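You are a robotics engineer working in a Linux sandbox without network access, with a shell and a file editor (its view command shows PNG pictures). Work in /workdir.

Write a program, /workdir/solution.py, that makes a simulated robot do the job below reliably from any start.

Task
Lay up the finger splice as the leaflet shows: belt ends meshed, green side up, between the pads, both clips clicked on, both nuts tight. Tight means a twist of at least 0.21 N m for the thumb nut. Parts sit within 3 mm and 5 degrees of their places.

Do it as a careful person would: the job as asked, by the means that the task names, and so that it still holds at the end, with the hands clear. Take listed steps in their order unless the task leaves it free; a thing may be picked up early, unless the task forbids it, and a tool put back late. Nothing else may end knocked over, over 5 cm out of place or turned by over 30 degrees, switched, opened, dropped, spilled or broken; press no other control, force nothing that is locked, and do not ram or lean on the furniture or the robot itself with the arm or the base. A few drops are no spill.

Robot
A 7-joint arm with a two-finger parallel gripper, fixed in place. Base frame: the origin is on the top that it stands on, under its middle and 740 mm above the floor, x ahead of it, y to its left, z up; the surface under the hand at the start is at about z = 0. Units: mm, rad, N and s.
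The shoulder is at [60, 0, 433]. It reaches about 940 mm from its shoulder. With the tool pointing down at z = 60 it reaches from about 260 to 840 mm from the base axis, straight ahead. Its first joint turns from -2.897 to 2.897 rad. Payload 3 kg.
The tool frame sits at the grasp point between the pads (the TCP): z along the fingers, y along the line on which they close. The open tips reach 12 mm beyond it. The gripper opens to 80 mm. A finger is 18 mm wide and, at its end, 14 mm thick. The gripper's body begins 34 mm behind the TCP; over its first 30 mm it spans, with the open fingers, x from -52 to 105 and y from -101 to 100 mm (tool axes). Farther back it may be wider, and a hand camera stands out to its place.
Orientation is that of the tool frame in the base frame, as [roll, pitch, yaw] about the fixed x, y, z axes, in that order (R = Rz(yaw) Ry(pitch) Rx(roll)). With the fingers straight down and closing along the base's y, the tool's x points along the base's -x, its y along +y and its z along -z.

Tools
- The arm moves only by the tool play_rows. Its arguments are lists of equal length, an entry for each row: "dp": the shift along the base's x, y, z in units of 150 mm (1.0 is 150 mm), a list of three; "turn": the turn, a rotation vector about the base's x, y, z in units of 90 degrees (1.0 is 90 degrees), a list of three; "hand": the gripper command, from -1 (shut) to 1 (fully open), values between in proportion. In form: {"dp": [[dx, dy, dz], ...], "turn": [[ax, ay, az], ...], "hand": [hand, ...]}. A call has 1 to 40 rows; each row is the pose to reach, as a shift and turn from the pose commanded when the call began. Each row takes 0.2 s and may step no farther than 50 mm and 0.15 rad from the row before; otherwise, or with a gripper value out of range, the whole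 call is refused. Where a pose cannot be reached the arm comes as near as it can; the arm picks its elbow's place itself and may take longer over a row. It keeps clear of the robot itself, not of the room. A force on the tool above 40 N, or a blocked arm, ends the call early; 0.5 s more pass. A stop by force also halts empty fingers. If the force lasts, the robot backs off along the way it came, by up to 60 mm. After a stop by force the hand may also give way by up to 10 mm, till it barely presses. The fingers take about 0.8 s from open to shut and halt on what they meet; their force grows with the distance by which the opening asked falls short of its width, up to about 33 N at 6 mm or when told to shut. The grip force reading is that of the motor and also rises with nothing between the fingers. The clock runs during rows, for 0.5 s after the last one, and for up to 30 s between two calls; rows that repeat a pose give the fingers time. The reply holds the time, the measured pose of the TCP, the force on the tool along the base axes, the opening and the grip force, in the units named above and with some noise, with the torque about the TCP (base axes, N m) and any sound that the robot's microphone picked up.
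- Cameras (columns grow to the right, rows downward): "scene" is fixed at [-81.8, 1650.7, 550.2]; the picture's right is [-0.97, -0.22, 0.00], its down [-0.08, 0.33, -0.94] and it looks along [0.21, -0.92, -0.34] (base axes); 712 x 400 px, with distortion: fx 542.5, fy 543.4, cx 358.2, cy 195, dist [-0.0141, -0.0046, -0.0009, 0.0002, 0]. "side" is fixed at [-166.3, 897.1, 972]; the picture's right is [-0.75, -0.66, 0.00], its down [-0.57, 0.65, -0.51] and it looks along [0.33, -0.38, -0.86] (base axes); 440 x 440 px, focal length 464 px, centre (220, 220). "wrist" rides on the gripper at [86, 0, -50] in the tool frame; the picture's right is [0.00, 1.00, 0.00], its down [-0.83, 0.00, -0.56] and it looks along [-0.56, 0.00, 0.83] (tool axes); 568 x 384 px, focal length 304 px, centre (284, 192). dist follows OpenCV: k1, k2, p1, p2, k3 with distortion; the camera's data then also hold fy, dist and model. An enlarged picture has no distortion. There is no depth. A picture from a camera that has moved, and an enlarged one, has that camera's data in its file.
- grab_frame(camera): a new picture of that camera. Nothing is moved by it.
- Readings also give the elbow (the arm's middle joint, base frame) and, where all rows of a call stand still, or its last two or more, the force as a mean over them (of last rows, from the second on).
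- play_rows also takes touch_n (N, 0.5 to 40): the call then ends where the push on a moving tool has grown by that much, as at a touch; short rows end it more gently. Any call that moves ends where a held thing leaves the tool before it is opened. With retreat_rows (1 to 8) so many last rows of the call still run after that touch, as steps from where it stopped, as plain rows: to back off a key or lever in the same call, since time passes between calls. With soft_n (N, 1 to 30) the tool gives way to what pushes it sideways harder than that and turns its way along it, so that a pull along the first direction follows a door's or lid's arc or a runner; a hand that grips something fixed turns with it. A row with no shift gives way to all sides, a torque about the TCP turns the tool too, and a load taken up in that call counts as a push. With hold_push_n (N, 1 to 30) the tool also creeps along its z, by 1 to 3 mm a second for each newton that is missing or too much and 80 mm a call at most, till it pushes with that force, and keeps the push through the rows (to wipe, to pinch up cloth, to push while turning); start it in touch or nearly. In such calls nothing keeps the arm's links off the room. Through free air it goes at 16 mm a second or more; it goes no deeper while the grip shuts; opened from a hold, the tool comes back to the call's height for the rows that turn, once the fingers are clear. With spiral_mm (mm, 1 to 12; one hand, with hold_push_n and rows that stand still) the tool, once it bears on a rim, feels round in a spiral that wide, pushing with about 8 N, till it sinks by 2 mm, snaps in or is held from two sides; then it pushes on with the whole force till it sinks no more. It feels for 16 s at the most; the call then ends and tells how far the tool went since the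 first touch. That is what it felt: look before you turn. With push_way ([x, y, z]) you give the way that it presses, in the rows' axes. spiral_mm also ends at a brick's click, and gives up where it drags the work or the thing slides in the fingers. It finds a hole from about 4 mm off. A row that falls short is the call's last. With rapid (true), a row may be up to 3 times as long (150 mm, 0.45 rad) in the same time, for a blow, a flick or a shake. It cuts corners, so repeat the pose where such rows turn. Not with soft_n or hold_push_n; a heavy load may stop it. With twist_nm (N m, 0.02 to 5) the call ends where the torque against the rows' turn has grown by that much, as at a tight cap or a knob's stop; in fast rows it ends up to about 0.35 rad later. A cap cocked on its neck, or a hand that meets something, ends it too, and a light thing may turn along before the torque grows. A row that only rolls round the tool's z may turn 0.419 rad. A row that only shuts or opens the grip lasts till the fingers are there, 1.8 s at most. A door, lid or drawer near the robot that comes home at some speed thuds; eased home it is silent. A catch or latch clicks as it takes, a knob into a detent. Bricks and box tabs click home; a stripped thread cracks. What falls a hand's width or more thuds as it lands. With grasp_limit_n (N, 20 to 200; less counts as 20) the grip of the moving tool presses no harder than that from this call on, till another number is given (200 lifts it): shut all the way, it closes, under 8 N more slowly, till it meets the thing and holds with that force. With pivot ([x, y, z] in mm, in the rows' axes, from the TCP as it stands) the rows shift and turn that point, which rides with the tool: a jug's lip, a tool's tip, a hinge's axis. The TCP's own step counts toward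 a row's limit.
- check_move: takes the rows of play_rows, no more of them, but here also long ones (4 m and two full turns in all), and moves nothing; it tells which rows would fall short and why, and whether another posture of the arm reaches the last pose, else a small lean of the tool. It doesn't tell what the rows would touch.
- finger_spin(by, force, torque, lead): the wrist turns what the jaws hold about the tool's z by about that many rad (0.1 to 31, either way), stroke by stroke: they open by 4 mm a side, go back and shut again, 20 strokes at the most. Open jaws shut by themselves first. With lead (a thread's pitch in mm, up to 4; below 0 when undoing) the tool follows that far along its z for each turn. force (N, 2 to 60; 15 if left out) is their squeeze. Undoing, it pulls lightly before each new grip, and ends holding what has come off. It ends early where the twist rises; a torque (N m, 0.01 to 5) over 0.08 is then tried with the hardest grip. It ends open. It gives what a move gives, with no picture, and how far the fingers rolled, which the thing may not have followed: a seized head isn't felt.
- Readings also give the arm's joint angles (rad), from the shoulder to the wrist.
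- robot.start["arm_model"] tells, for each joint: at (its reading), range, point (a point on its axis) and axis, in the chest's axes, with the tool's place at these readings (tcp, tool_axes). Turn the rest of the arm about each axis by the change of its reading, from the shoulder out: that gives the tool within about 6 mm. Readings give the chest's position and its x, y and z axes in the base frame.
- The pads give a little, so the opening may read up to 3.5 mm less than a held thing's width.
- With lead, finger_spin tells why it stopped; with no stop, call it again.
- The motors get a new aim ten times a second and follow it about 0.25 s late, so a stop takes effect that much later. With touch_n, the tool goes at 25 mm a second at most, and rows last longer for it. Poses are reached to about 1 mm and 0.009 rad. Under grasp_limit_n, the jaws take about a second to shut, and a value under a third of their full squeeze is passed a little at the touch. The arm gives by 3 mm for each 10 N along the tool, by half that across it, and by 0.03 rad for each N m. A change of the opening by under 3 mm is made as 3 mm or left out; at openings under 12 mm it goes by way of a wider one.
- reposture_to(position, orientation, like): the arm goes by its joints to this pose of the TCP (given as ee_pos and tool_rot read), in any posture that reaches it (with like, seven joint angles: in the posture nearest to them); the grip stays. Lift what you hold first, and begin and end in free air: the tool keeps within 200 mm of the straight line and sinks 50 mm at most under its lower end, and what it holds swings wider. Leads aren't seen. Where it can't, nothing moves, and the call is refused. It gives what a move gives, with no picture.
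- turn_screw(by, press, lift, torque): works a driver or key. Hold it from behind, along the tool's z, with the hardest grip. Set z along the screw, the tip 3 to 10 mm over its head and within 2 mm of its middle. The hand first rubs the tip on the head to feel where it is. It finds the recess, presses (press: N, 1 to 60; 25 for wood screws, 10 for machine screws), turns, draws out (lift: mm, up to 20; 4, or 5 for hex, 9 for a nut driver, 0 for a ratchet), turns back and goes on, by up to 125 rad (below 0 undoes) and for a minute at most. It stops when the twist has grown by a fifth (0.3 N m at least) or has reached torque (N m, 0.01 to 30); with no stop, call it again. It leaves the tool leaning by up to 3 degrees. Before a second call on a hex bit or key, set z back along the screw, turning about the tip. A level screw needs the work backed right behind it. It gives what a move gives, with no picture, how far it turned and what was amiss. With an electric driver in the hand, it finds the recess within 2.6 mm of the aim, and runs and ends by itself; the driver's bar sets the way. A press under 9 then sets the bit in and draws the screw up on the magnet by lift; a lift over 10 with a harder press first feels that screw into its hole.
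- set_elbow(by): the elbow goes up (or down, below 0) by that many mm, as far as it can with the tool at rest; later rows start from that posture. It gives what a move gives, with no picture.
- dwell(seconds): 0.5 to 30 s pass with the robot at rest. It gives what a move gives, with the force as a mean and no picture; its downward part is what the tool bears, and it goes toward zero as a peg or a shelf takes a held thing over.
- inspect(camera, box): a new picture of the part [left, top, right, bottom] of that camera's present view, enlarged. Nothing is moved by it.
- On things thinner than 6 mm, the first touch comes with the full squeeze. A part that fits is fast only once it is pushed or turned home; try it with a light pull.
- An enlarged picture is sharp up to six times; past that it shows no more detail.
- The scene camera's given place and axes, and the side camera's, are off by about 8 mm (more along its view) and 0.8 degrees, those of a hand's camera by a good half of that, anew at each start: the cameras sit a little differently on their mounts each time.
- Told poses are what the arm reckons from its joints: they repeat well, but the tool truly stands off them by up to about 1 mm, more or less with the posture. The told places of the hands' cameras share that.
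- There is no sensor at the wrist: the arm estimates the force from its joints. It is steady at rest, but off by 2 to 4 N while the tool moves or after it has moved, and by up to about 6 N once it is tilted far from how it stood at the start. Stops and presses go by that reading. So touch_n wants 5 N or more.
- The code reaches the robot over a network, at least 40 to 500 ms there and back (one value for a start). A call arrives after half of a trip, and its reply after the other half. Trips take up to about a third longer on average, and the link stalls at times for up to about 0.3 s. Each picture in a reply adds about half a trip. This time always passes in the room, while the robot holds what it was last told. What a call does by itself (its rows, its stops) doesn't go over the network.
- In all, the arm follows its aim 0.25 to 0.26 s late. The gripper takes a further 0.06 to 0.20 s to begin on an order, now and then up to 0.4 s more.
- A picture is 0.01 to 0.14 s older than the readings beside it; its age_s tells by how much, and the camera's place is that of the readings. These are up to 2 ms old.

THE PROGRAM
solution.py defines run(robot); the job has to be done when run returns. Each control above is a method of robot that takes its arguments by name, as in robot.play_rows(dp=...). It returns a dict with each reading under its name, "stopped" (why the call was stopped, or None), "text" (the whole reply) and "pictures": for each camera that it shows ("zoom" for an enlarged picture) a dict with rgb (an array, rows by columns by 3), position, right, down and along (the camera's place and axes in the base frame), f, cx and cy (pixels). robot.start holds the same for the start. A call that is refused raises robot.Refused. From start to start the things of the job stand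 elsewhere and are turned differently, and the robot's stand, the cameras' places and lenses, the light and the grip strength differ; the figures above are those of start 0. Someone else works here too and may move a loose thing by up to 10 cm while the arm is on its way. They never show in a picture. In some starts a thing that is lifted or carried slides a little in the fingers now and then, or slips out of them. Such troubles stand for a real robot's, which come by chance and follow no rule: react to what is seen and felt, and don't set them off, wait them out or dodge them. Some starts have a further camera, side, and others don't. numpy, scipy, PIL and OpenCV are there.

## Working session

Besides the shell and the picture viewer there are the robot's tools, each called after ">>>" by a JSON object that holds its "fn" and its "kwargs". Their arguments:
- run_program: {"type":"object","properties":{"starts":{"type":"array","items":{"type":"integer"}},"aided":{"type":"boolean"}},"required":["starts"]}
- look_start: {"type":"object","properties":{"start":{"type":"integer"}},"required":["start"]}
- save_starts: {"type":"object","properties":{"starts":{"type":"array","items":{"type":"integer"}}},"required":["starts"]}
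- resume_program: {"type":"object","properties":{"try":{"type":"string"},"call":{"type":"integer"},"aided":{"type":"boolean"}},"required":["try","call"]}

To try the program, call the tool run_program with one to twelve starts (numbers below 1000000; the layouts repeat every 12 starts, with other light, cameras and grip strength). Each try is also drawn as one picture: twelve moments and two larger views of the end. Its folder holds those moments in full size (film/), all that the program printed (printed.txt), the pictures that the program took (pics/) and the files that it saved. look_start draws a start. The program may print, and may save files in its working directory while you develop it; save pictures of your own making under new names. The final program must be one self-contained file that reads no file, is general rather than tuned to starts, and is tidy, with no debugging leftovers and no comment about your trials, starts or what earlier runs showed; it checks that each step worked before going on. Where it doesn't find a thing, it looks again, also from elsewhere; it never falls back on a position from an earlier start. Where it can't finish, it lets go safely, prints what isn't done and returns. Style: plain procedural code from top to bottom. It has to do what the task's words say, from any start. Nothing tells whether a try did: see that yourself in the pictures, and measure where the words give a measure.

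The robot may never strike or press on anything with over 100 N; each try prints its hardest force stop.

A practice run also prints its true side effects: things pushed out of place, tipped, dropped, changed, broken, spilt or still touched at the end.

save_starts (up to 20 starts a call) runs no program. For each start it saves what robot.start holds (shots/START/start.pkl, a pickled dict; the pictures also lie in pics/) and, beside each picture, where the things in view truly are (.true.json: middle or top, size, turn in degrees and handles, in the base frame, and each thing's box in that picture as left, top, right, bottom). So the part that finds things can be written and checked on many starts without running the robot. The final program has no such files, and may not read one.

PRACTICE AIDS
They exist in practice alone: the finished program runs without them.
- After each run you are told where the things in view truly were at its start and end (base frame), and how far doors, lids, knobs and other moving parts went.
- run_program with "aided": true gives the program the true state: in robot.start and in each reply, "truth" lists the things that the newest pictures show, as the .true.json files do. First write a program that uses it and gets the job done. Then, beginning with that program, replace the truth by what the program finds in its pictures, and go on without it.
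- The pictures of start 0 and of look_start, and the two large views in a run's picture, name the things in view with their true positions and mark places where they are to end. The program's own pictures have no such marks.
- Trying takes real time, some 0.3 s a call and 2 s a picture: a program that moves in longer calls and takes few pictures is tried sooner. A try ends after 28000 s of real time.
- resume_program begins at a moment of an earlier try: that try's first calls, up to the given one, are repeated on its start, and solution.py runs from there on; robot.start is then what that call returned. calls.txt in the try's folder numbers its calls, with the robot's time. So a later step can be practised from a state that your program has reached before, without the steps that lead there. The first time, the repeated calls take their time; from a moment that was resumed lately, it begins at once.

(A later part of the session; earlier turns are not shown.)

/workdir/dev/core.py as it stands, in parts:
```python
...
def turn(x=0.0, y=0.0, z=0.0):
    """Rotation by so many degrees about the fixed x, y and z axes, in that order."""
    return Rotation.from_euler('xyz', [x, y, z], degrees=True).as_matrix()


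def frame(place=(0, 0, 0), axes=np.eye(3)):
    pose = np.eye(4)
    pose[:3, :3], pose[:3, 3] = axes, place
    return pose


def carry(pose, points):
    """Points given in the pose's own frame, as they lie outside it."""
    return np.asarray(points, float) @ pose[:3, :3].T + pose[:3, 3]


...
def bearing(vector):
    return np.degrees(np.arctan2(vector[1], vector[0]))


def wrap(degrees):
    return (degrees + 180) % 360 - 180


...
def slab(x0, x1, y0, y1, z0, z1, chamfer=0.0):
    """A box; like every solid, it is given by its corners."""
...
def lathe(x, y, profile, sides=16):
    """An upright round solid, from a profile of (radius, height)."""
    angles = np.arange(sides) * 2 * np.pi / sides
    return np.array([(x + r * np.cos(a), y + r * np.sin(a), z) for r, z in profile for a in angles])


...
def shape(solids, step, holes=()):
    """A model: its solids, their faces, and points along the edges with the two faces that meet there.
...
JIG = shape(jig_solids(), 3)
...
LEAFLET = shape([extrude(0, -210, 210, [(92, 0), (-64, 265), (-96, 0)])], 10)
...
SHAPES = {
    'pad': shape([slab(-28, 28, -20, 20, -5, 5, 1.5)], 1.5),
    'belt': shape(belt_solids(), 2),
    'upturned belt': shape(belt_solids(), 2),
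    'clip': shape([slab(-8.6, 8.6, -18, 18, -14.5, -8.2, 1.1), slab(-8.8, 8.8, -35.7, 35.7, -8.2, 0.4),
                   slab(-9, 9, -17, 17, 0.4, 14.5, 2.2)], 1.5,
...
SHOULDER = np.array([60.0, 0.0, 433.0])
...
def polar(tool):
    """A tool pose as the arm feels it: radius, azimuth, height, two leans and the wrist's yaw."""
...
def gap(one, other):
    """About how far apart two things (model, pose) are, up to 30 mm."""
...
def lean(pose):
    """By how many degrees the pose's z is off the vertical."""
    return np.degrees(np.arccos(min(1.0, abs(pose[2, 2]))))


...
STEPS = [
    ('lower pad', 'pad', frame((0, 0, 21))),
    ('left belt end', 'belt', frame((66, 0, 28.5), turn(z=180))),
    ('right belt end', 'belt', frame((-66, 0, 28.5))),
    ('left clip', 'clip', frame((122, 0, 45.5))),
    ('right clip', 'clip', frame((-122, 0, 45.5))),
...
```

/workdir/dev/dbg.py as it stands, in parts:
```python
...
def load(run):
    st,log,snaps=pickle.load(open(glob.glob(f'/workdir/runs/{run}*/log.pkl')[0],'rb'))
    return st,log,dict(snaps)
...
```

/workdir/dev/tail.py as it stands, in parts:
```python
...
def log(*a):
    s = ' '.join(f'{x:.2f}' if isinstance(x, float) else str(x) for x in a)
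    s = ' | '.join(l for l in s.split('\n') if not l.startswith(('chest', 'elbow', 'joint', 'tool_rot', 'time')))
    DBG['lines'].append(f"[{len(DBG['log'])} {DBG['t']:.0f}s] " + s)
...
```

```bash
cd /workdir; grep -n -B22 -A8 -m1 'hardest press' runs/045_start131/trace.txt | cut -c1-260; python3 - <<'P'
import pickle,glob
s,L,_=pickle.load(open('runs/045_start131/log.pkl','rb'))
for i in range(238,258):
    n,k,r=L[i]; print(i+1,n,len(k.get('dp',[])),r.get('ee_pos'),r.get('grip_width'),r.get('ft_force'),r.get('tool_rot'),r.get('joint angles'),r.get('elbow'),(r['stopped'] or '')[:30])
print(L[249][2]['text'])
P
```

```text
87-[198 418s] check_hold True [-1.1  0.1  7.2][-180.    -0.2 -180. ] sup 0.74 
88-[199 421s]   ! play_rows stopped in row 8: TOUCH [0.6, -0.3, -1.2]
89-[199 421s] lower nut 7.5 [ 0.67  0.04  7.53 -0.05  0.17 -0.13] 
90-[200 486s]   ! finger_spin fingers rolled: 18.85 / strokes: 7 [-0.6, -1.3, -0.5]
91-[204 562s]   ! finger_spin fingers rolled: 18.85 / strokes: 7 [1.0, -1.1, -1.5]
92-[208 611s]   ! finger_spin fingers rolled: 4.416 / strokes: 5 / stopped: the twist at the wrist rose to the torque asked for [-0.7, -1.0, -1.7]
93-[212 622s]   ! play_rows stopped in row 8: the torque grew by the amount asked; the commanded pose is now the measured one [-0.3, -0.4, -0.3]
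94-[215 628s] resists_twist True 
95-[217 631s]   ! play_rows stopped in row 2: the torque grew by the amount asked; the commanded pose is now the measured one [-1.7, -1.9, -0.8]
96-[220 638s] resists_twist True 
97-[224 643s] is_seated True 
98-[224 643s] fit_part =========== nut done 
99-[224 643s] STEP 8 nut
100-[225 643s] choose_grasp nut polar [ 236.95 -103.48   16.88    2.67    9.64  -15.48] w 29.5 open 52 cost 0.8 final False 
101-[227 650s] look_again True [   4.5 -229.7    9. ][0. 0. 1.] 
102-[230 657s] grip True opening 29.1 held [-0.3 -0.2  8.3][171.5  -4.9  60.4] 
103-[233 664s]   ! play_rows stopped in row 8: the held thing left the tool; the commanded pose is now the measured one [-1.1, -0.7, -0.3]
104-[237 669s] find_near nut near [  57.6 -311.    99.7] -> [  -2.7 -337.2    8.7][-180.     0.  -140.3] in jig [-453.2 -105.9    9. ][ 180.    -0.  -140.4] off [478.56  71.21] 
105-[238 669s] choose_grasp nut polar [ 344.76 -100.78   18.17   19.08   23.15  140.5 ] w 29.5 open 52 cost 2.5 final False 
106-[241 680s] look_again True [  -2.8 -337.2    8.7][ 180.     0.  -140.3] 
107-[244 687s] grip True opening 29.1 held [ 3.1 -0.   9.2][ 0.3 30.2  0.2] 
108-[249 706s]   ! play_rows the forearm leant on something, up to 84 N / stopped in row 3: the arm was blocked (forearm on something outside); the commanded pose is now the measured one [-1.0, 0.1, -0.6]
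109:[250 708s]   ! play_rows the forearm leant on something, up to 39 N / hardest press of base, trunk or arm so far: 38 N / stopped in row 3: the arm was blocked (forearm on something outside); the commanded pose is now the measured one [-0.8, -0.1, -0.8]
110-[251 710s]   ! play_rows the forearm leant on something, up to 8 N / hardest press of base, trunk or arm so far: 38 N [-0.9, 0.2, 0.1]
111-[252 712s]   ! play_rows the forearm leant on something, up to 6 N / hardest press of base, trunk or arm so far: 38 N [-0.3, 0.5, 0.6]
112-[252 712s] set_down [470.4 -44.7  43. ][130. -90.   0.] (5.8s)
113-[253 715s]   ! play_rows hardest press of base, trunk or arm so far: 38 N [0.2, -2.0, -0.5]
114-[254 720s]   ! reposture_to hardest press of base, trunk or arm so far: 38 N [-1.0, 0.5, 0.2]
115-[254 720s] tidy_arm done 
116-[255 720s] choose_grasp nut polar [416.65  -6.71  46.92  20.56  21.85 136.74] w 29.5 open 52 cost 2.5 final False 
117-[256 724s]   ! play_rows hardest press of base, trunk or arm so far: 38 N [0.5, -0.6, -0.1]
239 play_rows 24 [-8.0, -366.3, 116.8] 80.0 [1.7, 0.3, 0.9] [2.923, 0.436, -2.827] [-1.375, 0.454, -0.405, 2.449, 0.611, 0.805, -2.688] [68.1, -209.2, 684.2] 
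240 play_rows 6 [-41.4, -369.0, 100.0] 80.0 [1.9, -0.3, 0.1] [-3.135, 0.527, -2.442] [-1.538, 0.525, -0.342, 2.377, 0.62, 0.84, -3.128] [40.0, -227.0, 667.1] 
241 grab_frame 0 None None None None None None 
242 play_rows 5 [-13.7, -345.8, 38.8] 52.1 [-0.1, -0.6, -2.0] [-3.135, 0.527, -2.442] [-1.567, 0.665, -0.23, 2.388, 0.764, 0.696, -3.217] [41.9, -258.0, 632.1] 
243 play_rows 7 [-4.4, -338.5, 18.4] 52.1 [-0.5, 0.6, -0.5] [-3.135, 0.526, -2.442] [-1.581, 0.719, -0.19, 2.379, 0.812, 0.651, -3.248] [42.2, -268.9, 618.0] 
244 play_rows 5 [-4.3, -338.5, 18.2] 29.1 [1.1, 0.7, 0.5] [3.138, 0.527, -2.447] [-1.576, 0.721, -0.194, 2.377, 0.806, 0.653, -3.236] [43.0, -269.0, 616.8] 
245 play_rows 7 [-26.2, -357.2, 76.2] 28.8 [-1.2, -1.0, -0.7] [3.14, 0.527, -2.447] [-1.546, 0.571, -0.291, 2.398, 0.67, 0.773, -3.147] [41.9, -237.9, 655.9] 
246 check_move 8 None None None None None None 
247 play_rows 24 [349.4, -259.0, 99.9] 28.8 [-1.6, -1.0, -1.0] [3.093, -0.457, -1.454] [-0.082, 0.634, -0.253, 2.707, 0.766, -0.429, -2.693] [309.2, -41.0, 639.9] 
248 play_rows 16 [463.5, -37.8, 67.3] 28.8 [-2.2, -1.1, -0.3] [-3.142, -1.047, -0.876] [1.401, 1.398, -0.579, 2.536, 1.023, -0.403, -2.03] [159.1, 311.2, 418.8] 
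249 play_rows 3 [464.2, -37.5, 45.1] 28.8 [-1.0, 0.1, -0.6] [-3.142, -1.047, -0.876] [1.408, 1.466, -0.559, 2.482, 1.04, -0.384, -2.005] [155.1, 310.0, 397.0] stopped in row 3: the arm was 
250 play_rows 11 [464.3, -37.4, 45.0] 28.8 [-0.8, -0.1, -0.8] [-3.142, -1.047, -0.875] [1.41, 1.466, -0.56, 2.482, 1.04, -0.382, -2.004] [155.1, 310.0, 397.0] stopped in row 3: the arm was 
251 play_rows 5 [464.3, -37.4, 45.1] 45.0 [-0.9, 0.2, 0.1] [-3.142, -1.047, -0.875] [1.41, 1.466, -0.56, 2.482, 1.04, -0.382, -2.004] [155.1, 310.0, 397.0] 
252 play_rows 8 [425.2, 9.2, 80.5] 45.0 [-0.3, 0.5, 0.6] [-3.142, -1.047, -0.876] [1.785, 1.421, -0.6, 2.615, 1.182, -0.124, -1.977] [37.0, 325.1, 413.0] 
253 play_rows 12 [540.6, 11.6, 370.3] 45.0 [0.2, -2.0, -0.5] [-2.82, -0.248, -0.918] [2.171, 0.454, -2.075, 2.608, 0.834, 0.478, -2.831] [61.1, 126.0, 735.0] 
254 reposture_to 0 [509.8, 11.4, 400.4] 45.0 [-1.0, 0.5, 0.2] [-3.136, 0.004, -0.878] [0.197, -0.26, -0.169, 2.438, -0.047, 0.96, -2.203] [60.0, -14.1, 759.0] 
255 check_move 6 None None None None None None 
256 play_rows 12 [504.0, -84.6, 128.7] 79.7 [0.5, -0.6, -0.1] [3.137, 0.525, -0.878] [-0.047, 0.534, -0.22, 2.189, 0.501, 0.948, -2.93] [288.8, -29.2, 664.1] 
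257 grab_frame 0 None None None None None None 
258 check_move 10 None None None None None None 
time: 707.6
ee_pos: [464.3, -37.4, 45.0]
tool_rot: [-3.142, -1.047, -0.875]
ft_force: [-0.8, -0.1, -0.8]
ft_torque: [0.28, 0.13, 0.35]
grip_width: 28.8
grasp_force: 37.3
joint angles: [1.41, 1.466, -0.56, 2.482, 1.04, -0.382, -2.004]
elbow: [155.1, 310.0, 397.0]
joints allow a turn about the tool's z of: [4.363, -3.491]
the forearm leant on something, up to 39 N
chest position: [-0.0, -0.0, 432.9]
chest axes: [[1.0, 0.0, 0.0001], [0.0, 1.0, 0.0], [-0.0001, 0.0, 1.0]]
hardest press of base, trunk or arm so far: 38 N
stops so far: 2
stopped in row 3: the arm was blocked (forearm on something outside); the commanded pose is now the measured one
```

View /workdir/runs/045_start131/film.png

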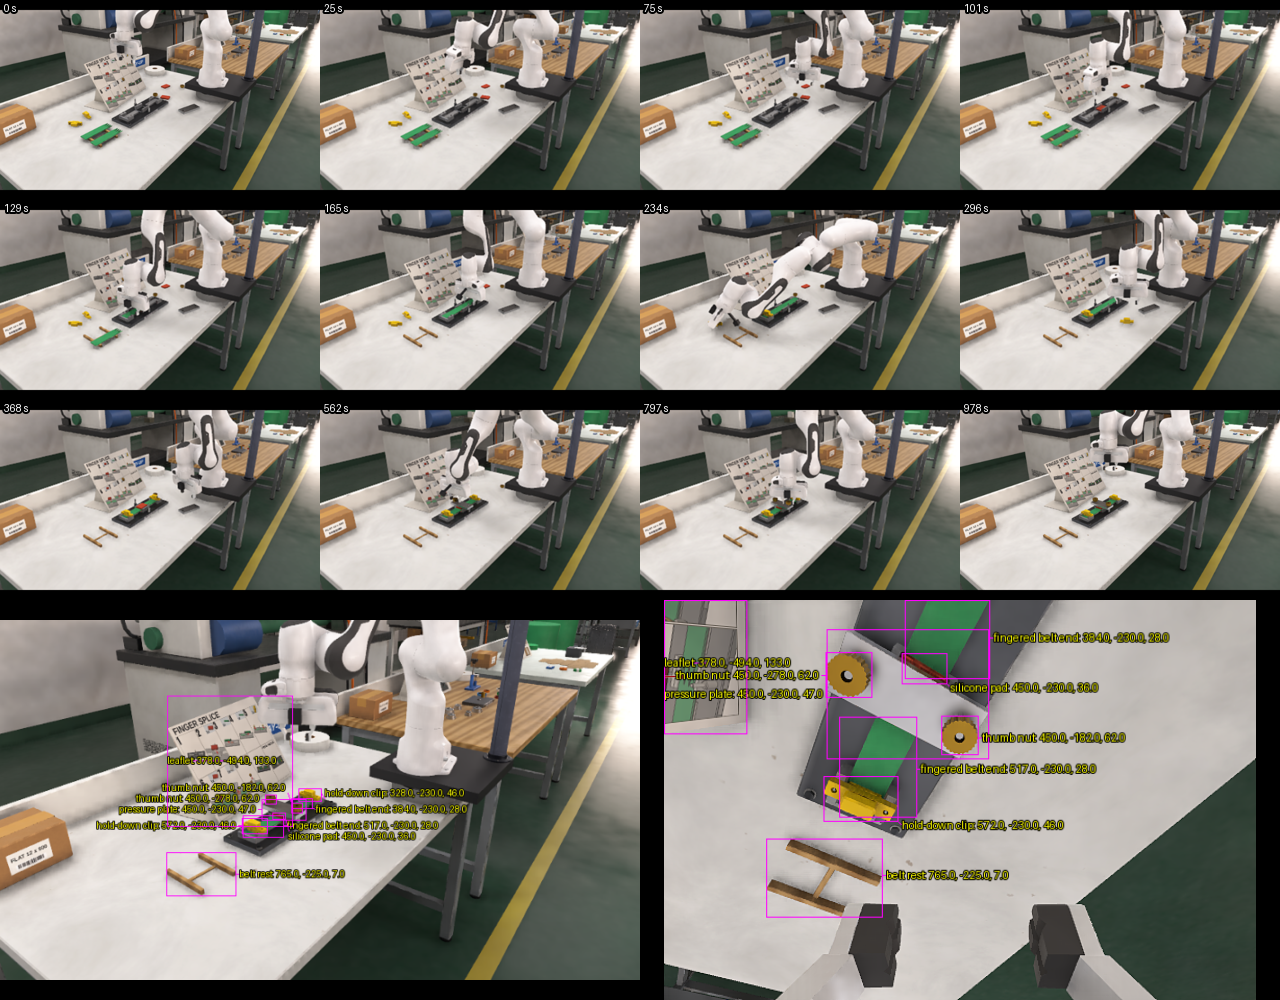

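```bash
cd /workdir; grep -c 'leant\|was blocked' runs/*/trace.txt | grep -v ':0'; grep -h 'leant\|was blocked' runs/0[0-3]*/trace.txt | cut -c1-200 | head -20; ls runs/*/log.pkl | wc -l; python3 - <<'P'
import pickle
s,L,_=pickle.load(open('runs/045_start131/log.pkl','rb'))
print(s['arm_model'])
P
cat dev/dbg.py
```

```text
runs/045_start131/trace.txt:4
109
{'at': [-0.69255, 0.09826, -0.00611, 2.34974, 0.00122, 0.69342, -0.69953], 'range': [[-2.86234, 2.86234], [-1.72788, 1.72788], [-2.86234, 2.86234], [0.10472, 3.03687], [-2.86234, 2.86234], [-0.57596, 3.12414], [-3.64774, 2.07694]], 'point': [[60.0, 0.0, 0.0], [60.0, 0.0, 0.0], [83.9, -19.8, 314.5], [146.7, -72.6, 306.4], [383.2, -271.4, 63.9], [383.2, -271.4, 63.9], [450.6, -328.0, -43.1]], 'axis': [[0.0, 0.0, 1.0], [0.6385, 0.7696, 0.0], [0.0755, -0.0626, 0.9952], [0.6431, 0.7658, -0.0006], [0.4892, -0.4115, -0.769], [0.6438, 0.7652, 0.0002], [0.0003, 0.0, -1.0]], 'slides': [False, False, False, False, False, False, False], 'tcp': [450.6, -328.0, -143.1], 'tool_axes': [[-1.0, 0.0, -0.0003], [0.0, 1.0, 0.0], [0.0003, 0.0, -1.0]]}
import sys,glob,pickle,time; sys.path.insert(0,'/workdir/dev')
import core
from core import *
import cam
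np.set_printoptions(precision=2,suppress=True,linewidth=200)
U=core.U=np.r_[1,1,1,57.3,57.3,57.3]
core.log=lambda *a:None
def pp(p): return None if p is None else f"{np.round(p[:3,3],1)}{np.round(Rotation.from_matrix(p[:3,:3]).as_euler('xyz',degrees=True),1)}"
def load(run):
    st,log,snaps=pickle.load(open(glob.glob(f'/workdir/runs/{run}*/log.pkl')[0],'rb'))
    return st,log,dict(snaps)
def snap(L,n):
    st,log,snaps=L
    c=pickle.loads(snaps[n]);M=dict(SHAPES,STAND=STAND,LEAFLET=LEAFLET)
    for k in('tall','laid'): c[k]=[(M[m],p) for m,p in c[k]]
    return c,make_view(c,log[n-1][2]['pictures']['wrist'])
def draw(v,things,k=1,box=None,others=()):
    im=cv2.resize(v['rgb'].astype(np.uint8),None,fx=k,fy=k,interpolation=cv2.INTER_CUBIC)
    for m,p in things:
        for u in project(v,visible_edges(m,p,v,others)[0])*k: im[int(u[1]):int(u[1])+1+(k>2),int(u[0]):int(u[0])+1+(k>2)]=(0,0,255) if m is not JIG else (255,0,255)
    if box: im=im[int(box[1]*k):int(box[3]*k),int(box[0]*k):int(box[2]*k)]
    return im
def show(ims,n=2,scale=1): cam.montage(ims,'/workdir/pics/m.png',n,scale)
```

```bash
cd /workdir; cat > dev/fk.py <<'P'
import sys; sys.path.insert(0,'/workdir/dev')
from dbg import *
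def chain(start, q):
    m=start['arm_model']; T=frame(start['chest position'], np.array(start['chest axes']).T); out=[]
    for a,p,ax,qq in zip(m['at'],m['point'],m['axis'],q):
        ax=np.array(ax)/norm(ax); out.append((carry(T,p),T[:3,:3]@ax))
        T=T@frame(p,Rotation.from_rotvec(ax*(qq-a)).as_matrix())@frame(-np.array(p))
    return out,carry(T,m['tcp'])
if __name__=='__main__':
    L=load('045_start131')
    for i in (246,247,248,249,251):
        r=L[1][i][2]; c,t=chain(L[0],r['joint angles']); print(i+1,t,r['ee_pos'],r['elbow'])
        for p,a in c[3:]: print('   ',p,a)
P
python3 dev/fk.py; ls runs/045_start131/film
```

```text
247 [ 349.8  -259.11   99.9 ] [349.4, -259.0, 99.9] [309.2, -41.0, 639.9]
    [308.99 -41.18 640.2 ] [ 0.28  0.95 -0.15]
    [ 302.93 -100.07  251.93] [-0.22 -0.09 -0.97]
    [ 302.93 -100.07  251.93] [ 0.85  0.47 -0.23]
    [ 349.56 -214.6   189.45] [ 0.   -0.44 -0.9 ]
248 [463.6 -38.2  67.2] [463.5, -37.8, 67.3] [159.1, 311.2, 418.8]
    [159.08 310.9  419.24] [-0.81  0.23 -0.54]
    [275.78  64.15 136.83] [ 0.18 -0.77 -0.61]
    [275.78  64.15 136.83] [ 0.06  0.63 -0.78]
    [408.17  28.37 117.16] [ 0.55 -0.67 -0.5 ]
249 [464.01 -38.34  45.13] [464.2, -37.5, 45.1] [155.1, 310.0, 397.0]
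    [155.28 310.25 396.43] [-0.83  0.19 -0.53]
    [276.09  62.58 116.57] [ 0.2  -0.77 -0.6 ]
    [276.09  62.58 116.57] [ 0.03  0.62 -0.79]
    [408.58  28.26  95.06] [ 0.55 -0.67 -0.5 ]
250 [464.22 -37.93  45.3 ] [464.3, -37.4, 45.0] [155.1, 310.0, 397.0]
    [154.73 310.43 396.47] [-0.83  0.19 -0.53]
    [276.28  62.94 116.77] [ 0.2  -0.77 -0.6 ]
    [276.28  62.94 116.77] [ 0.03  0.62 -0.79]
    [408.78  28.66  95.23] [ 0.55 -0.67 -0.5 ]
252 [424.7    8.49  80.09] [425.2, 9.2, 80.5] [37.0, 325.1, 413.0]
    [ 36.92 325.16 412.76] [-0.82 -0.09 -0.56]
    [236.87 108.04 153.66] [ 0.45 -0.71 -0.54]
    [236.87 108.04 153.66] [ 0.01  0.61 -0.8 ]
    [369.37  75.08 130.13] [ 0.55 -0.67 -0.5 ]
00_0s.png
01_25s.png
02_75s.png
03_101s.png
04_129s.png
05_165s.png
06_234s.png
07_296s.png
08_368s.png
09_562s.png
10_797s.png
11_978s.png
```

```bash
cd /workdir; cat > dev/fore.py <<'P'
import sys; sys.path.insert(0,'/workdir/dev')
from fk import *
import os
rows=[]
for f in sorted(glob.glob('/workdir/runs/*/log.pkl')):
    run=f.split('/')[-2]
    if int(run[:3])<20: continue
    st,log,snaps=pickle.load(open(f,'rb'))
    if 'arm_model' not in st: continue
    cells=[(n,pickle.loads(b)) for n,b in snaps]
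    for i,(n,k,r) in enumerate(log):
        if isinstance(r,str) or 'joint angles' not in r or n=='check_move' or 'ee_pos' not in r: continue
        c=[c for m,c in cells if m<=i+1 and 'jig' in c]
        c=c[-1] if c else None
        rows.append(dict(run=run,call=i+1,name=n,q=r['joint angles'],tool=frame(r['ee_pos'],Rotation.from_euler('xyz',r['tool_rot']).as_matrix()),elbow=r['elbow'],
             chain=chain(st,r['joint angles'])[0],jig=c and c['jig'],tall=c and c['tall'],nlaid=c and len(c['laid'])))
pickle.dump(rows,open('/workdir/dev/rows.pkl','wb')); print(len(rows))
P
time python3 dev/fore.py; cat > dev/fore2.py <<'P'
import sys; sys.path.insert(0,'/workdir/dev')
from dbg import *
rows=pickle.load(open('/workdir/dev/rows.pkl','rb'))
# link 5 frame: origin wrist centre, z along forearm (towards the wrist), y along joint 6
def ring(y,r,z=0): return [(r*np.cos(a),y,z+r*np.sin(a)) for a in np.arange(8)*np.pi/4]
FORE=shape([np.array(ring(-45,50)+ring(100,50)+ring(128,30)), np.array(ring(60,45)+ring(125,30)+[(x,y,-170) for x in(-45,45) for y in (0,85)]), lathe(0,0,[(58,-150),(58,-400)],8)],12)
out=[]
for r in rows:
    (W,a5),(_,a6)=r['chain'][4:6]
    P=frame(W,np.c_[np.cross(a6,a5),a6,a5])
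    low=carry(P,FORE['corners'])[:,2].min()
    g=gl=30
    if r['jig'] is not None:
        if low<110: g=gap((FORE,P),(shape_j:=globals().setdefault('BOX',shape([slab(-150,150,-60,60,0,70)],10)),r['jig']))
        for m,p in r['tall']:
            if m=='LEAFLET' and low<300: gl=gap((FORE,P),(LEAFLET,p))
    r.update(low=low,g=g,gl=gl)
pickle.dump(rows,open('/workdir/dev/rows.pkl','wb'))
print(np.histogram([r['low'] for r in rows],[-50,0,20,40,60,80,100,130,1000]))
for key,lim in (('low',45),('g',25),('gl',25)):
    print(key); last=None
    sel=[r for r in rows if r[key]<lim]
    best={}
    for r in sel:
        k=(r['run'],r['call']//25)
        if k not in best or r[key]<best[k][key]: best[k]=r
    for r in sorted(best.values(),key=lambda r:r[key])[:22]:
        print(' ',r['run'],r['call'],f"{r[key]:.0f}",(polar(r['tool'])*[1,1,1,57.3,57.3,1]).round(),np.array(r['q']).round(1))
P
time python3 dev/fore2.py
```

```text
20610
(array([    3,     1,     1,     6,    48,   178,   547, 19826]), array([ -50,    0,   20,   40,   60,   80,  100,  130, 1000]))
low
  045_start131 249 -2 [406.  -5.  45. -42. -42. 135.] [ 1.4  1.5 -0.6  2.5  1.  -0.4 -2. ]
  045_start131 250 -2 [406.  -5.  45. -42. -43. 135.] [ 1.4  1.5 -0.6  2.5  1.  -0.4 -2. ]
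g
  040_start115 125 -13 [820.  64.  17. -36. -26. 126.] [ 1.4  1.7 -0.6  0.6 -0.2  0.7 -1.6]
  026_start31 191 -9 [819.  64.  18. -37. -26. 125.] [ 1.3  1.7 -0.3  0.5 -0.7  0.7 -1.5]
  045_start127 135 -8 [826.  63.  17. -25. -29. 140.] [ 1.4  1.6 -0.5  0.8 -0.2  0.4 -1.9]
  037_start7 262 -6 [824.  64.  17. -24. -29. 141.] [ 1.4  1.6 -0.5  0.8 -0.2  0.4 -1.9]
  040_start115 124 3 [810.  65.  34. -37. -26. 125.] [ 1.5  1.6 -0.6  0.9 -0.2  0.6 -1.5]
  040_start113 166 18 [843.  20.  17.   7. -37. 191.] [ 0.1  1.7  0.6  0.6 -0.6  0.2 -3.2]
  020_start23 116 21 [411.  -7.  26.  28. -21.  54.] [-0.9  1.   0.3  2.5 -0.9 -0.5 -0.7]
  020_start16 86 22 [395.  44.  21.  11. -28.  21.] [-0.8  1.4  0.8  2.4 -2.6  0.6  1. ]
  045_start125 158 23 [822.  24.  18.  11. -31.  19.] [ 0.3  1.5  0.2  0.9  0.2  0.2 -0.7]
  020_start23 147 23 [818. -30.  17. -15. -26. -30.] [-0.4  1.5 -0.2  0.9 -0.3  0.4  0.9]
  021_start17 173 23 [822.  24.  18.  11. -31.  19.] [ 0.3  1.5  0.2  0.9  0.2  0.2 -0.7]
  026_start29 210 25 [821.  24.  17.  11. -31.  19.] [ 0.3  1.5  0.2  0.9  0.2  0.2 -0.7]
gl
real	0m19.624s
user	0m9.173s
sys	0m3.223s

real	0m7.741s
user	0m7.632s
sys	0m0.233s
```

```bash
cd /workdir; cat > dev/fore3.py <<'P'
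import sys; sys.path.insert(0,'/workdir/dev')
from dbg import *
rows=pickle.load(open('/workdir/dev/rows.pkl','rb'))
def ring(y,r,z=0): return [(r*np.cos(a),y,z+r*np.sin(a)) for a in np.arange(8)*np.pi/4]
FORE=shape([np.array(ring(-45,50)+ring(100,50)+ring(128,30)), np.array(ring(60,45)+ring(125,30)+[(x,y,-170) for x in(-45,45) for y in (0,85)]), lathe(0,0,[(58,-150),(58,-400)],8)],12)
for r in rows:
    if r['g']<22:
        (W,a5),(_,a6)=r['chain'][4:6]
        P=frame(W,np.c_[np.cross(a6,a5),a6,a5])
        th=[(JIG,r['jig'])]+[(SHAPES[k],r['jig']@s) for _,k,s in STEPS[:r['nlaid']]]
        print(r['run'],r['call'],r['nlaid'],round(r['g']),[round(gap((FORE,P),t)) for t in th],round(r['low']),carry(inv(r['jig']),W).round())
print()
# tilted low poses: actual swing of the wrist offset against the way to the shoulder
seen=set()
for r in rows:
    T=r['tool']
    if lean(T)>38 and T[2,3]<40:
        W=r['chain'][4][0]; o=carry(inv(T),W); s=carry(inv(T),SHOULDER); e=carry(inv(T),r['elbow'])
        p=polar(T)*[1,1,1,57.3,57.3,1]
        key=tuple((p/[40,400,100,10,10,30]).round())
        if key in seen: continue
        seen.add(key)
        el=turn(z=-p[1])@(np.array(r['elbow'])-SHOULDER)
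        print(r['run'],r['call'],p[[0,2,3,4,5]].round(),'low',round(r['low']),'swing',round(wrap(bearing(o)-bearing(s))),'el',el.round(),'q567',np.array(r['q'][4:]).round(1))
P
python3 dev/fore3.py | cut -c1-170 | head -110
```

```text
020_start16 86 0 22 [30] 89 [-22.  62. 175.]
020_start16 87 0 22 [30] 89 [-22.  62. 175.]
020_start23 116 3 21 [30, 30, 30, 30] 95 [-142.   97.  158.]
020_start23 117 3 21 [30, 30, 30, 30] 95 [-142.   97.  158.]
026_start31 190 4 13 [30, 30, 30, 30, 20] 84 [175. -54. 193.]
026_start31 191 4 -9 [21, 30, 23, 30, 6] 58 [176. -65. 169.]
026_start31 192 4 -8 [22, 30, 24, 30, 7] 59 [177. -65. 170.]
037_start7 261 4 13 [30, 30, 30, 30, 22] 84 [143. -84. 181.]
037_start7 262 4 -6 [25, 30, 27, 30, 10] 64 [149. -94. 161.]
037_start7 263 4 -6 [25, 30, 27, 30, 10] 64 [148. -95. 161.]
040_start113 164 4 20 [30, 30, 30, 30, 30] 90 [ 152. -120.  145.]
040_start113 165 4 18 [30, 30, 30, 30, 30] 73 [ 170. -107.  126.]
040_start113 166 4 18 [30, 30, 30, 30, 30] 73 [ 170. -107.  126.]
040_start115 124 4 3 [29, 30, 30, 30, 22] 71 [172. -47. 182.]
040_start115 125 4 -13 [18, 30, 21, 30, 6] 51 [174. -61. 162.]
040_start115 126 4 -12 [18, 30, 21, 30, 7] 52 [175. -61. 163.]
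045_start127 134 4 13 [30, 30, 30, 30, 21] 83 [146. -82. 182.]
045_start127 135 4 -8 [24, 30, 26, 30, 10] 62 [153. -93. 161.]
045_start127 136 4 -8 [23, 30, 25, 30, 9] 62 [151. -95. 160.]

020_start14 29 [193.  39. -24.  30.  38.] low 161 swing 19 el [183. 196. 187.] q567 [ 0.5  0.4 -0.7]
020_start14 30 [182.  19. -25.  29.  41.] low 138 swing 22 el [189. 210. 165.] q567 [ 0.6  0.3 -0.7]
020_start14 37 [428.  34. -21.  32.  33.] low 166 swing 7 el [258. 146. 139.] q567 [ 0.2  0.9 -0.5]
020_start17 29 [154.  36.  18.  41. -24.] low 181 swing -13 el [ 220. -146.  192.] q567 [-0.3  0.5  0.4]
020_start17 30 [139.  19.  20.  40. -27.] low 164 swing -14 el [ 227. -159.  172.] q567 [-0.3  0.4  0.4]
020_start17 46 [193.  20.  27.  27. -45.] low 181 swing 6 el [ 223. -152.  184.] q567 [0.1 0.3 0.3]
020_start17 91 [192.  38.   3.  38.  -5.] low 203 swing -4 el [245. -35. 214.] q567 [-0.1  0.5  0.1]
020_start17 92 [177.  20.   3.  38.  -5.] low 185 swing -5 el [260. -36. 195.] q567 [-0.1  0.4  0.1]
020_start17 102 [429.  21. -30.  24.  52.] low 191 swing -36 el [289. -60. 140.] q567 [-1.   1.1 -0. ]
020_start19 44 [167.  37.  27.  36. -37.] low 158 swing 43 el [256.  94. 179.] q567 [ 1.1  0.9 -0.5]
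020_start19 45 [155.  20.  30.  34. -41.] low 138 swing 45 el [271.  81. 163.] q567 [ 1.2  0.9 -0.5]
020_start19 54 [472.  35. -33.  31.  47.] low 165 swing -10 el [284.  99. 128.] q567 [-0.3  1.  -0.4]
020_start20 119 [543.  31. -26.  43.  31.] low 161 swing -9 el [320.  38.  49.] q567 [-0.3  1.5 -0.3]
020_start20 147 [209.  37.  16.  42. -21.] low 193 swing 6 el [250. -55. 203.] q567 [0.2 0.6 0.1]
020_start20 155 [538.  33. -37.  22.  60.] low 171 swing -23 el [306.  35. 110.] q567 [-0.7  1.1 -0.4]
020_start21 29 [195.  34.  -6.  52.   7.] low 181 swing -4 el [266.   7. 189.] q567 [-0.1  0.8  0. ]
020_start21 30 [176.  19.  -7.  52.   8.] low 166 swing -5 el [275.  11. 175.] q567 [-0.1  0.7  0. ]
020_start21 37 [414.  31. -35.  37.  43.] low 181 swing -28 el [301. -19. 127.] q567 [-0.7  1.3 -0. ]
020_start21 166 [416.  34. -49.  29.  59.] low 83 swing 15 el [171. 276.  30.] q567 [ 0.4  1.1 -0.9]
020_start22 96 [222.  36.  -3.  45.   4.] low 190 swing 2 el [256.  28. 201.] q567 [ 0.1  0.7 -0.1]
020_start23 171 [419.  34. -33.  46.  36.] low 101 swing 20 el [222. 238.  27.] q567 [ 0.5  1.4 -0.8]
021_start13 179 [485.  32. -41.  46.  42.] low 98 swing 5 el [271. 182.  19.] q567 [ 0.1  1.5 -0.6]
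021_start14 170 [433.  30. -33.  56.  31.] low 103 swing 4 el [281. 160.  44.] q567 [ 0.1  1.5 -0.5]
021_start15 200 [431.  30. -53.  38.  55.] low 93 swing -5 el [252. 197.  64.] q567 [-0.1  1.3 -0.6]
021_start15 228 [159.  31.  14.  54. -14.] low 138 swing 27 el [267.  92. 165.] q567 [ 0.6  0.9 -0.4]
021_start15 229 [140.  18.  15.  53. -16.] low 123 swing 29 el [276.  85. 153.] q567 [ 0.7  0.9 -0.4]
021_start15 237 [431.  33. -33.  44.  36.] low 161 swing -16 el [301.  51. 115.] q567 [-0.4  1.3 -0.2]
021_start16 306 [403.  30. -42.  48.  41.] low 94 swing 6 el [245. 209.  56.] q567 [ 0.1  1.3 -0.6]
021_start16 389 [401.  32. -55.  32.  59.] low 120 swing -19 el [270. 146. 112.] q567 [-0.5  1.2 -0.3]
021_start17 135 [433.  30. -35.  51.  34.] low 103 swing 8 el [265. 186.  45.] q567 [ 0.2  1.4 -0.6]
021_start17 208 [432.  32. -51.  32.  58.] low 107 swing -5 el [242. 203.  83.] q567 [-0.1  1.1 -0.6]
021_start18 41 [406.  21. -27.  27.  45.] low 182 swing -25 el [283.  13. 162.] q567 [-0.6  0.9 -0.1]
021_start18 394 [174.  37. -24.  38.  32.] low 195 swing -12 el [241.  83. 204.] q567 [-0.3  0.5 -0. ]
021_start18 395 [160.  20. -26.  37.  35.] low 179 swing -12 el [250. 102. 184.] q567 [-0.3  0.5 -0. ]
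021_start18 403 [399.  35. -36.  27.  53.] low 197 swing -36 el [287. -42. 151.] q567 [-0.9  1.2  0. ]
021_start19 163 [475.  34. -33.  44.  37.] low 151 swing -10 el [304.  79.  90.] q567 [-0.3  1.4 -0.3]
021_start20 179 [539.  32. -54.  31.  60.] low 93 swing -4 el [276. 174.  19.] q567 [-0.1  1.3 -0.7]
021_start22 138 [432.  36. -59.  37.  58.] low 69 swing 2 el [218. 242.  27.] q567 [ 0.   1.3 -0.7]
021_start22 326 [428.  30. -36.  24.  56.] low 164 swing -18 el [270. 100. 153.] q567 [-0.4  0.9 -0.4]
026_start25 161 [486.  30. -46.  46.  46.] low 109 swing -10 el [302. 118.  44.] q567 [-0.3  1.5 -0.4]
026_start27 124 [430.  30. -56.  33.  60.] low 84 swing -2 el [226. 230.  54.] q567 [-0.   1.2 -0.7]
026_start27 205 [140.  17.  15.  53. -15.] low 122 swing 29 el [276.  87. 152.] q567 [ 0.7  0.8 -0.4]
026_start28 225 [404.  30. -33.  56.  30.] low 131 swing -10 el [304.  78.  88.] q567 [-0.2  1.5 -0.2]
026_start30 31 [155.  39.  21.  32. -33.] low 191 swing 28 el [245. -33. 213.] q567 [ 0.7  0.4 -0.2]
026_start31 190 [809.  34. -37. -26. 124.] low 84 swing -15 el [319.  51. -48.] q567 [-0.7  0.7 -1.4]
026_start32 113 [541.  30. -57.  32.  60.] low 97 swing -14 el [297. 133.  25.] q567 [-0.4  1.5 -0.6]
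026_start34 31 [189.  20.  -4.  45.   5.] low 141 swing 25 el [241. 141. 168.] q567 [ 0.6  0.7 -0.5]
026_start34 35 [428.  35. -38.  25.  56.] low 145 swing -3 el [242. 177. 131.] q567 [-0.1  0.8 -0.6]
026_start35 173 [417.  30. -53.  38.  54.] low 119 swing -18 el [284. 126.  99.] q567 [-0.5  1.3 -0.3]
027_start0 181 [478.  30. -20.  62.  18.] low 122 swing 1 el [316.  80.  18.] q567 [ 0.   1.7 -0.3]
027_start0 279 [472.  39. -45.  40.  48.] low 113 swing 1 el [262. 188.  55.] q567 [ 0.   1.3 -0.6]
027_start1 440 [483.  38. -33.  51.  33.] low 131 swing -3 el [303. 109.  54.] q567 [-0.1  1.5 -0.4]
027_start1 457 [475.  38. -51. -32. 123.] low 108 swing -25 el [115. 305.  -2.] q567 [-0.6  0.  -0.6]
027_start11 46 [333.  31.  32. -23.  73.] low 185 swing 78 el [245. -85. 200.] q567 [ 2.1  0.6 -3.6]
027_start3 473 [433.  38. -44.  41.  47.] low 131 swing -9 el [277. 142.  99.] q567 [-0.2  1.3 -0.4]
027_start4 479 [418.  32. -42.  36.  49.] low 155 swing -20 el [291.  72. 129.] q567 [-0.5  1.2 -0.2]
027_start9 251 [413.  39. -40. -21. -63.] low 79 swing 17 el [126. 296.  56.] q567 [ 0.4 -0.1  1.6]
027_start9 411 [421.  37. -33.  50.  33.] low 144 swing -7 el [294.  98. 101.] q567 [-0.2  1.4 -0.3]
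028_start10 203 [429.  39. -50.  49.  46.] low 127 swing -22 el [310.  69.  75.] q567 [-0.5  1.6 -0.2]
028_start10 233 [570.  39. -43.  42.  45.] low 102 swing 5 el [293. 140. -34.] q567 [ 0.2  1.6 -0.7]
028_start24 366 [489.  32. -39.  39.  45.] low 147 swing -14 el [304.  82.  88.] q567 [-0.4  1.3 -0.3]
037_start104 277 [540.  38. -32.  51.  32.] low 141 swing -11 el [324.  45.   4.] q567 [-0.4  1.8 -0.3]
037_start7 291 [475.  30. -52.  39.  53.] low 147 swing -39 el [316. -84. -13.] q567 [-1.4  2.   0. ]
039_start11 110 [416.  38. -56.  20.  70.] low 150 swing -32 el [283.  85. 138.] q567 [-0.8  1.2 -0.2]
040_start113 165 [843.  17.   7. -37. 191.] low 73 swing -16 el [ 302.  -27. -121.] q567 [-0.6  0.2 -3.2]
040_start113 171 [457.  31. -10.  37.  15.] low 189 swing 1 el [290.  54. 140.] q567 [ 0.   1.  -0.2]
040_start115 143 [450.  31. -43. -29. 124.] low 168 swing -60 el [276.  39. 170.] q567 [-1.9  0.9 -0.1]
040_start115 144 [460.  17. -42. -31. 126.] low 154 swing -60 el [284.  42. 157.] q567 [-2.   0.9 -0.1]
040_start117 200 [407.  38. -46. -39. 130.] low 167 swing -57 el [272.  61. 171.] q567 [-2.   1.1  0. ]
040_start123 199 [140.  20.  15.  53. -16.] low 125 swing 28 el [275.  85. 155.] q567 [ 0.7  0.8 -0.4]
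045_start127 44 [261.  39.  11.  36. -17.] low 204 swing 4 el [247. -42. 210.] q567 [0.1 0.6 0.1]
045_start127 45 [248.  20.  11.  36. -18.] low 185 swing 4 el [258. -48. 194.] q567 [0.1 0.5 0.1]
045_start127 50 [473.  34. -33.  19.  59.] low 185 swing -27 el [287.  24. 154.] q567 [-0.7  0.9 -0.3]
045_start127 134 [814.  37. -25. -29. 140.] low 83 swing -7 el [318.  64. -37.] q567 [-0.2  0.3 -1.9]
045_start127 135 [826.  17. -25. -29. 140.] low 62 swing -5 el [313.  42. -80.] q567 [-0.2  0.4 -1.9]
045_start130 135 [428.  38. -68. -15. 102.] low 59 swing -5 el [ 90. 314.   2.] q567 [-0.1  0.5 -0.8]
045_start130 149 [501.  38. -41.  44.  42.] low 109 swing 4 el [276. 174.  26.] q567 [ 0.1  1.5 -0.6]
```

```bash
cd /workdir; for d in runs/00[1-3]*; do echo $d $(ls $d/pics | tr '\n' ' ' | cut -c1-300); done
```

```text
runs/002_start1 000_scene.json 000_scene.png 000_side.json 000_side.png 000_wrist.json 000_wrist.png
runs/003_start1 000_scene.json 000_scene.png 000_side.json 000_side.png 000_wrist.json 000_wrist.png 001_zoom.json 001_zoom.png 003_wrist.json 003_wrist.png 004_zoom.json 004_zoom.png 005_zoom.json 005_zoom.png 006_zoom.json 006_zoom.png 007_zoom.json 007_zoom.png 008_zoom.json 008_zoom.png 010_wrist.json 010_wrist
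```

```bash
cd /workdir; python3 - <<'P'
import sys; sys.path.insert(0,'dev')
import cam, numpy as np
from PIL import Image
ims=[Image.open(f'runs/003_start1/pics/{n}.png').convert('RGB') for n in ('004_zoom','005_zoom','006_zoom','007_zoom')]
print([i.size for i in ims])
W=Image.new('RGB',(1280,900),'white')
for k,i in enumerate(ims):
    i.thumbnail((640,450)); W.paste(i,(k%2*640,k//2*450))
W.save('pics/m2.png')
P
```

```text
[(568, 384), (568, 384), (568, 384), (568, 384)]
```

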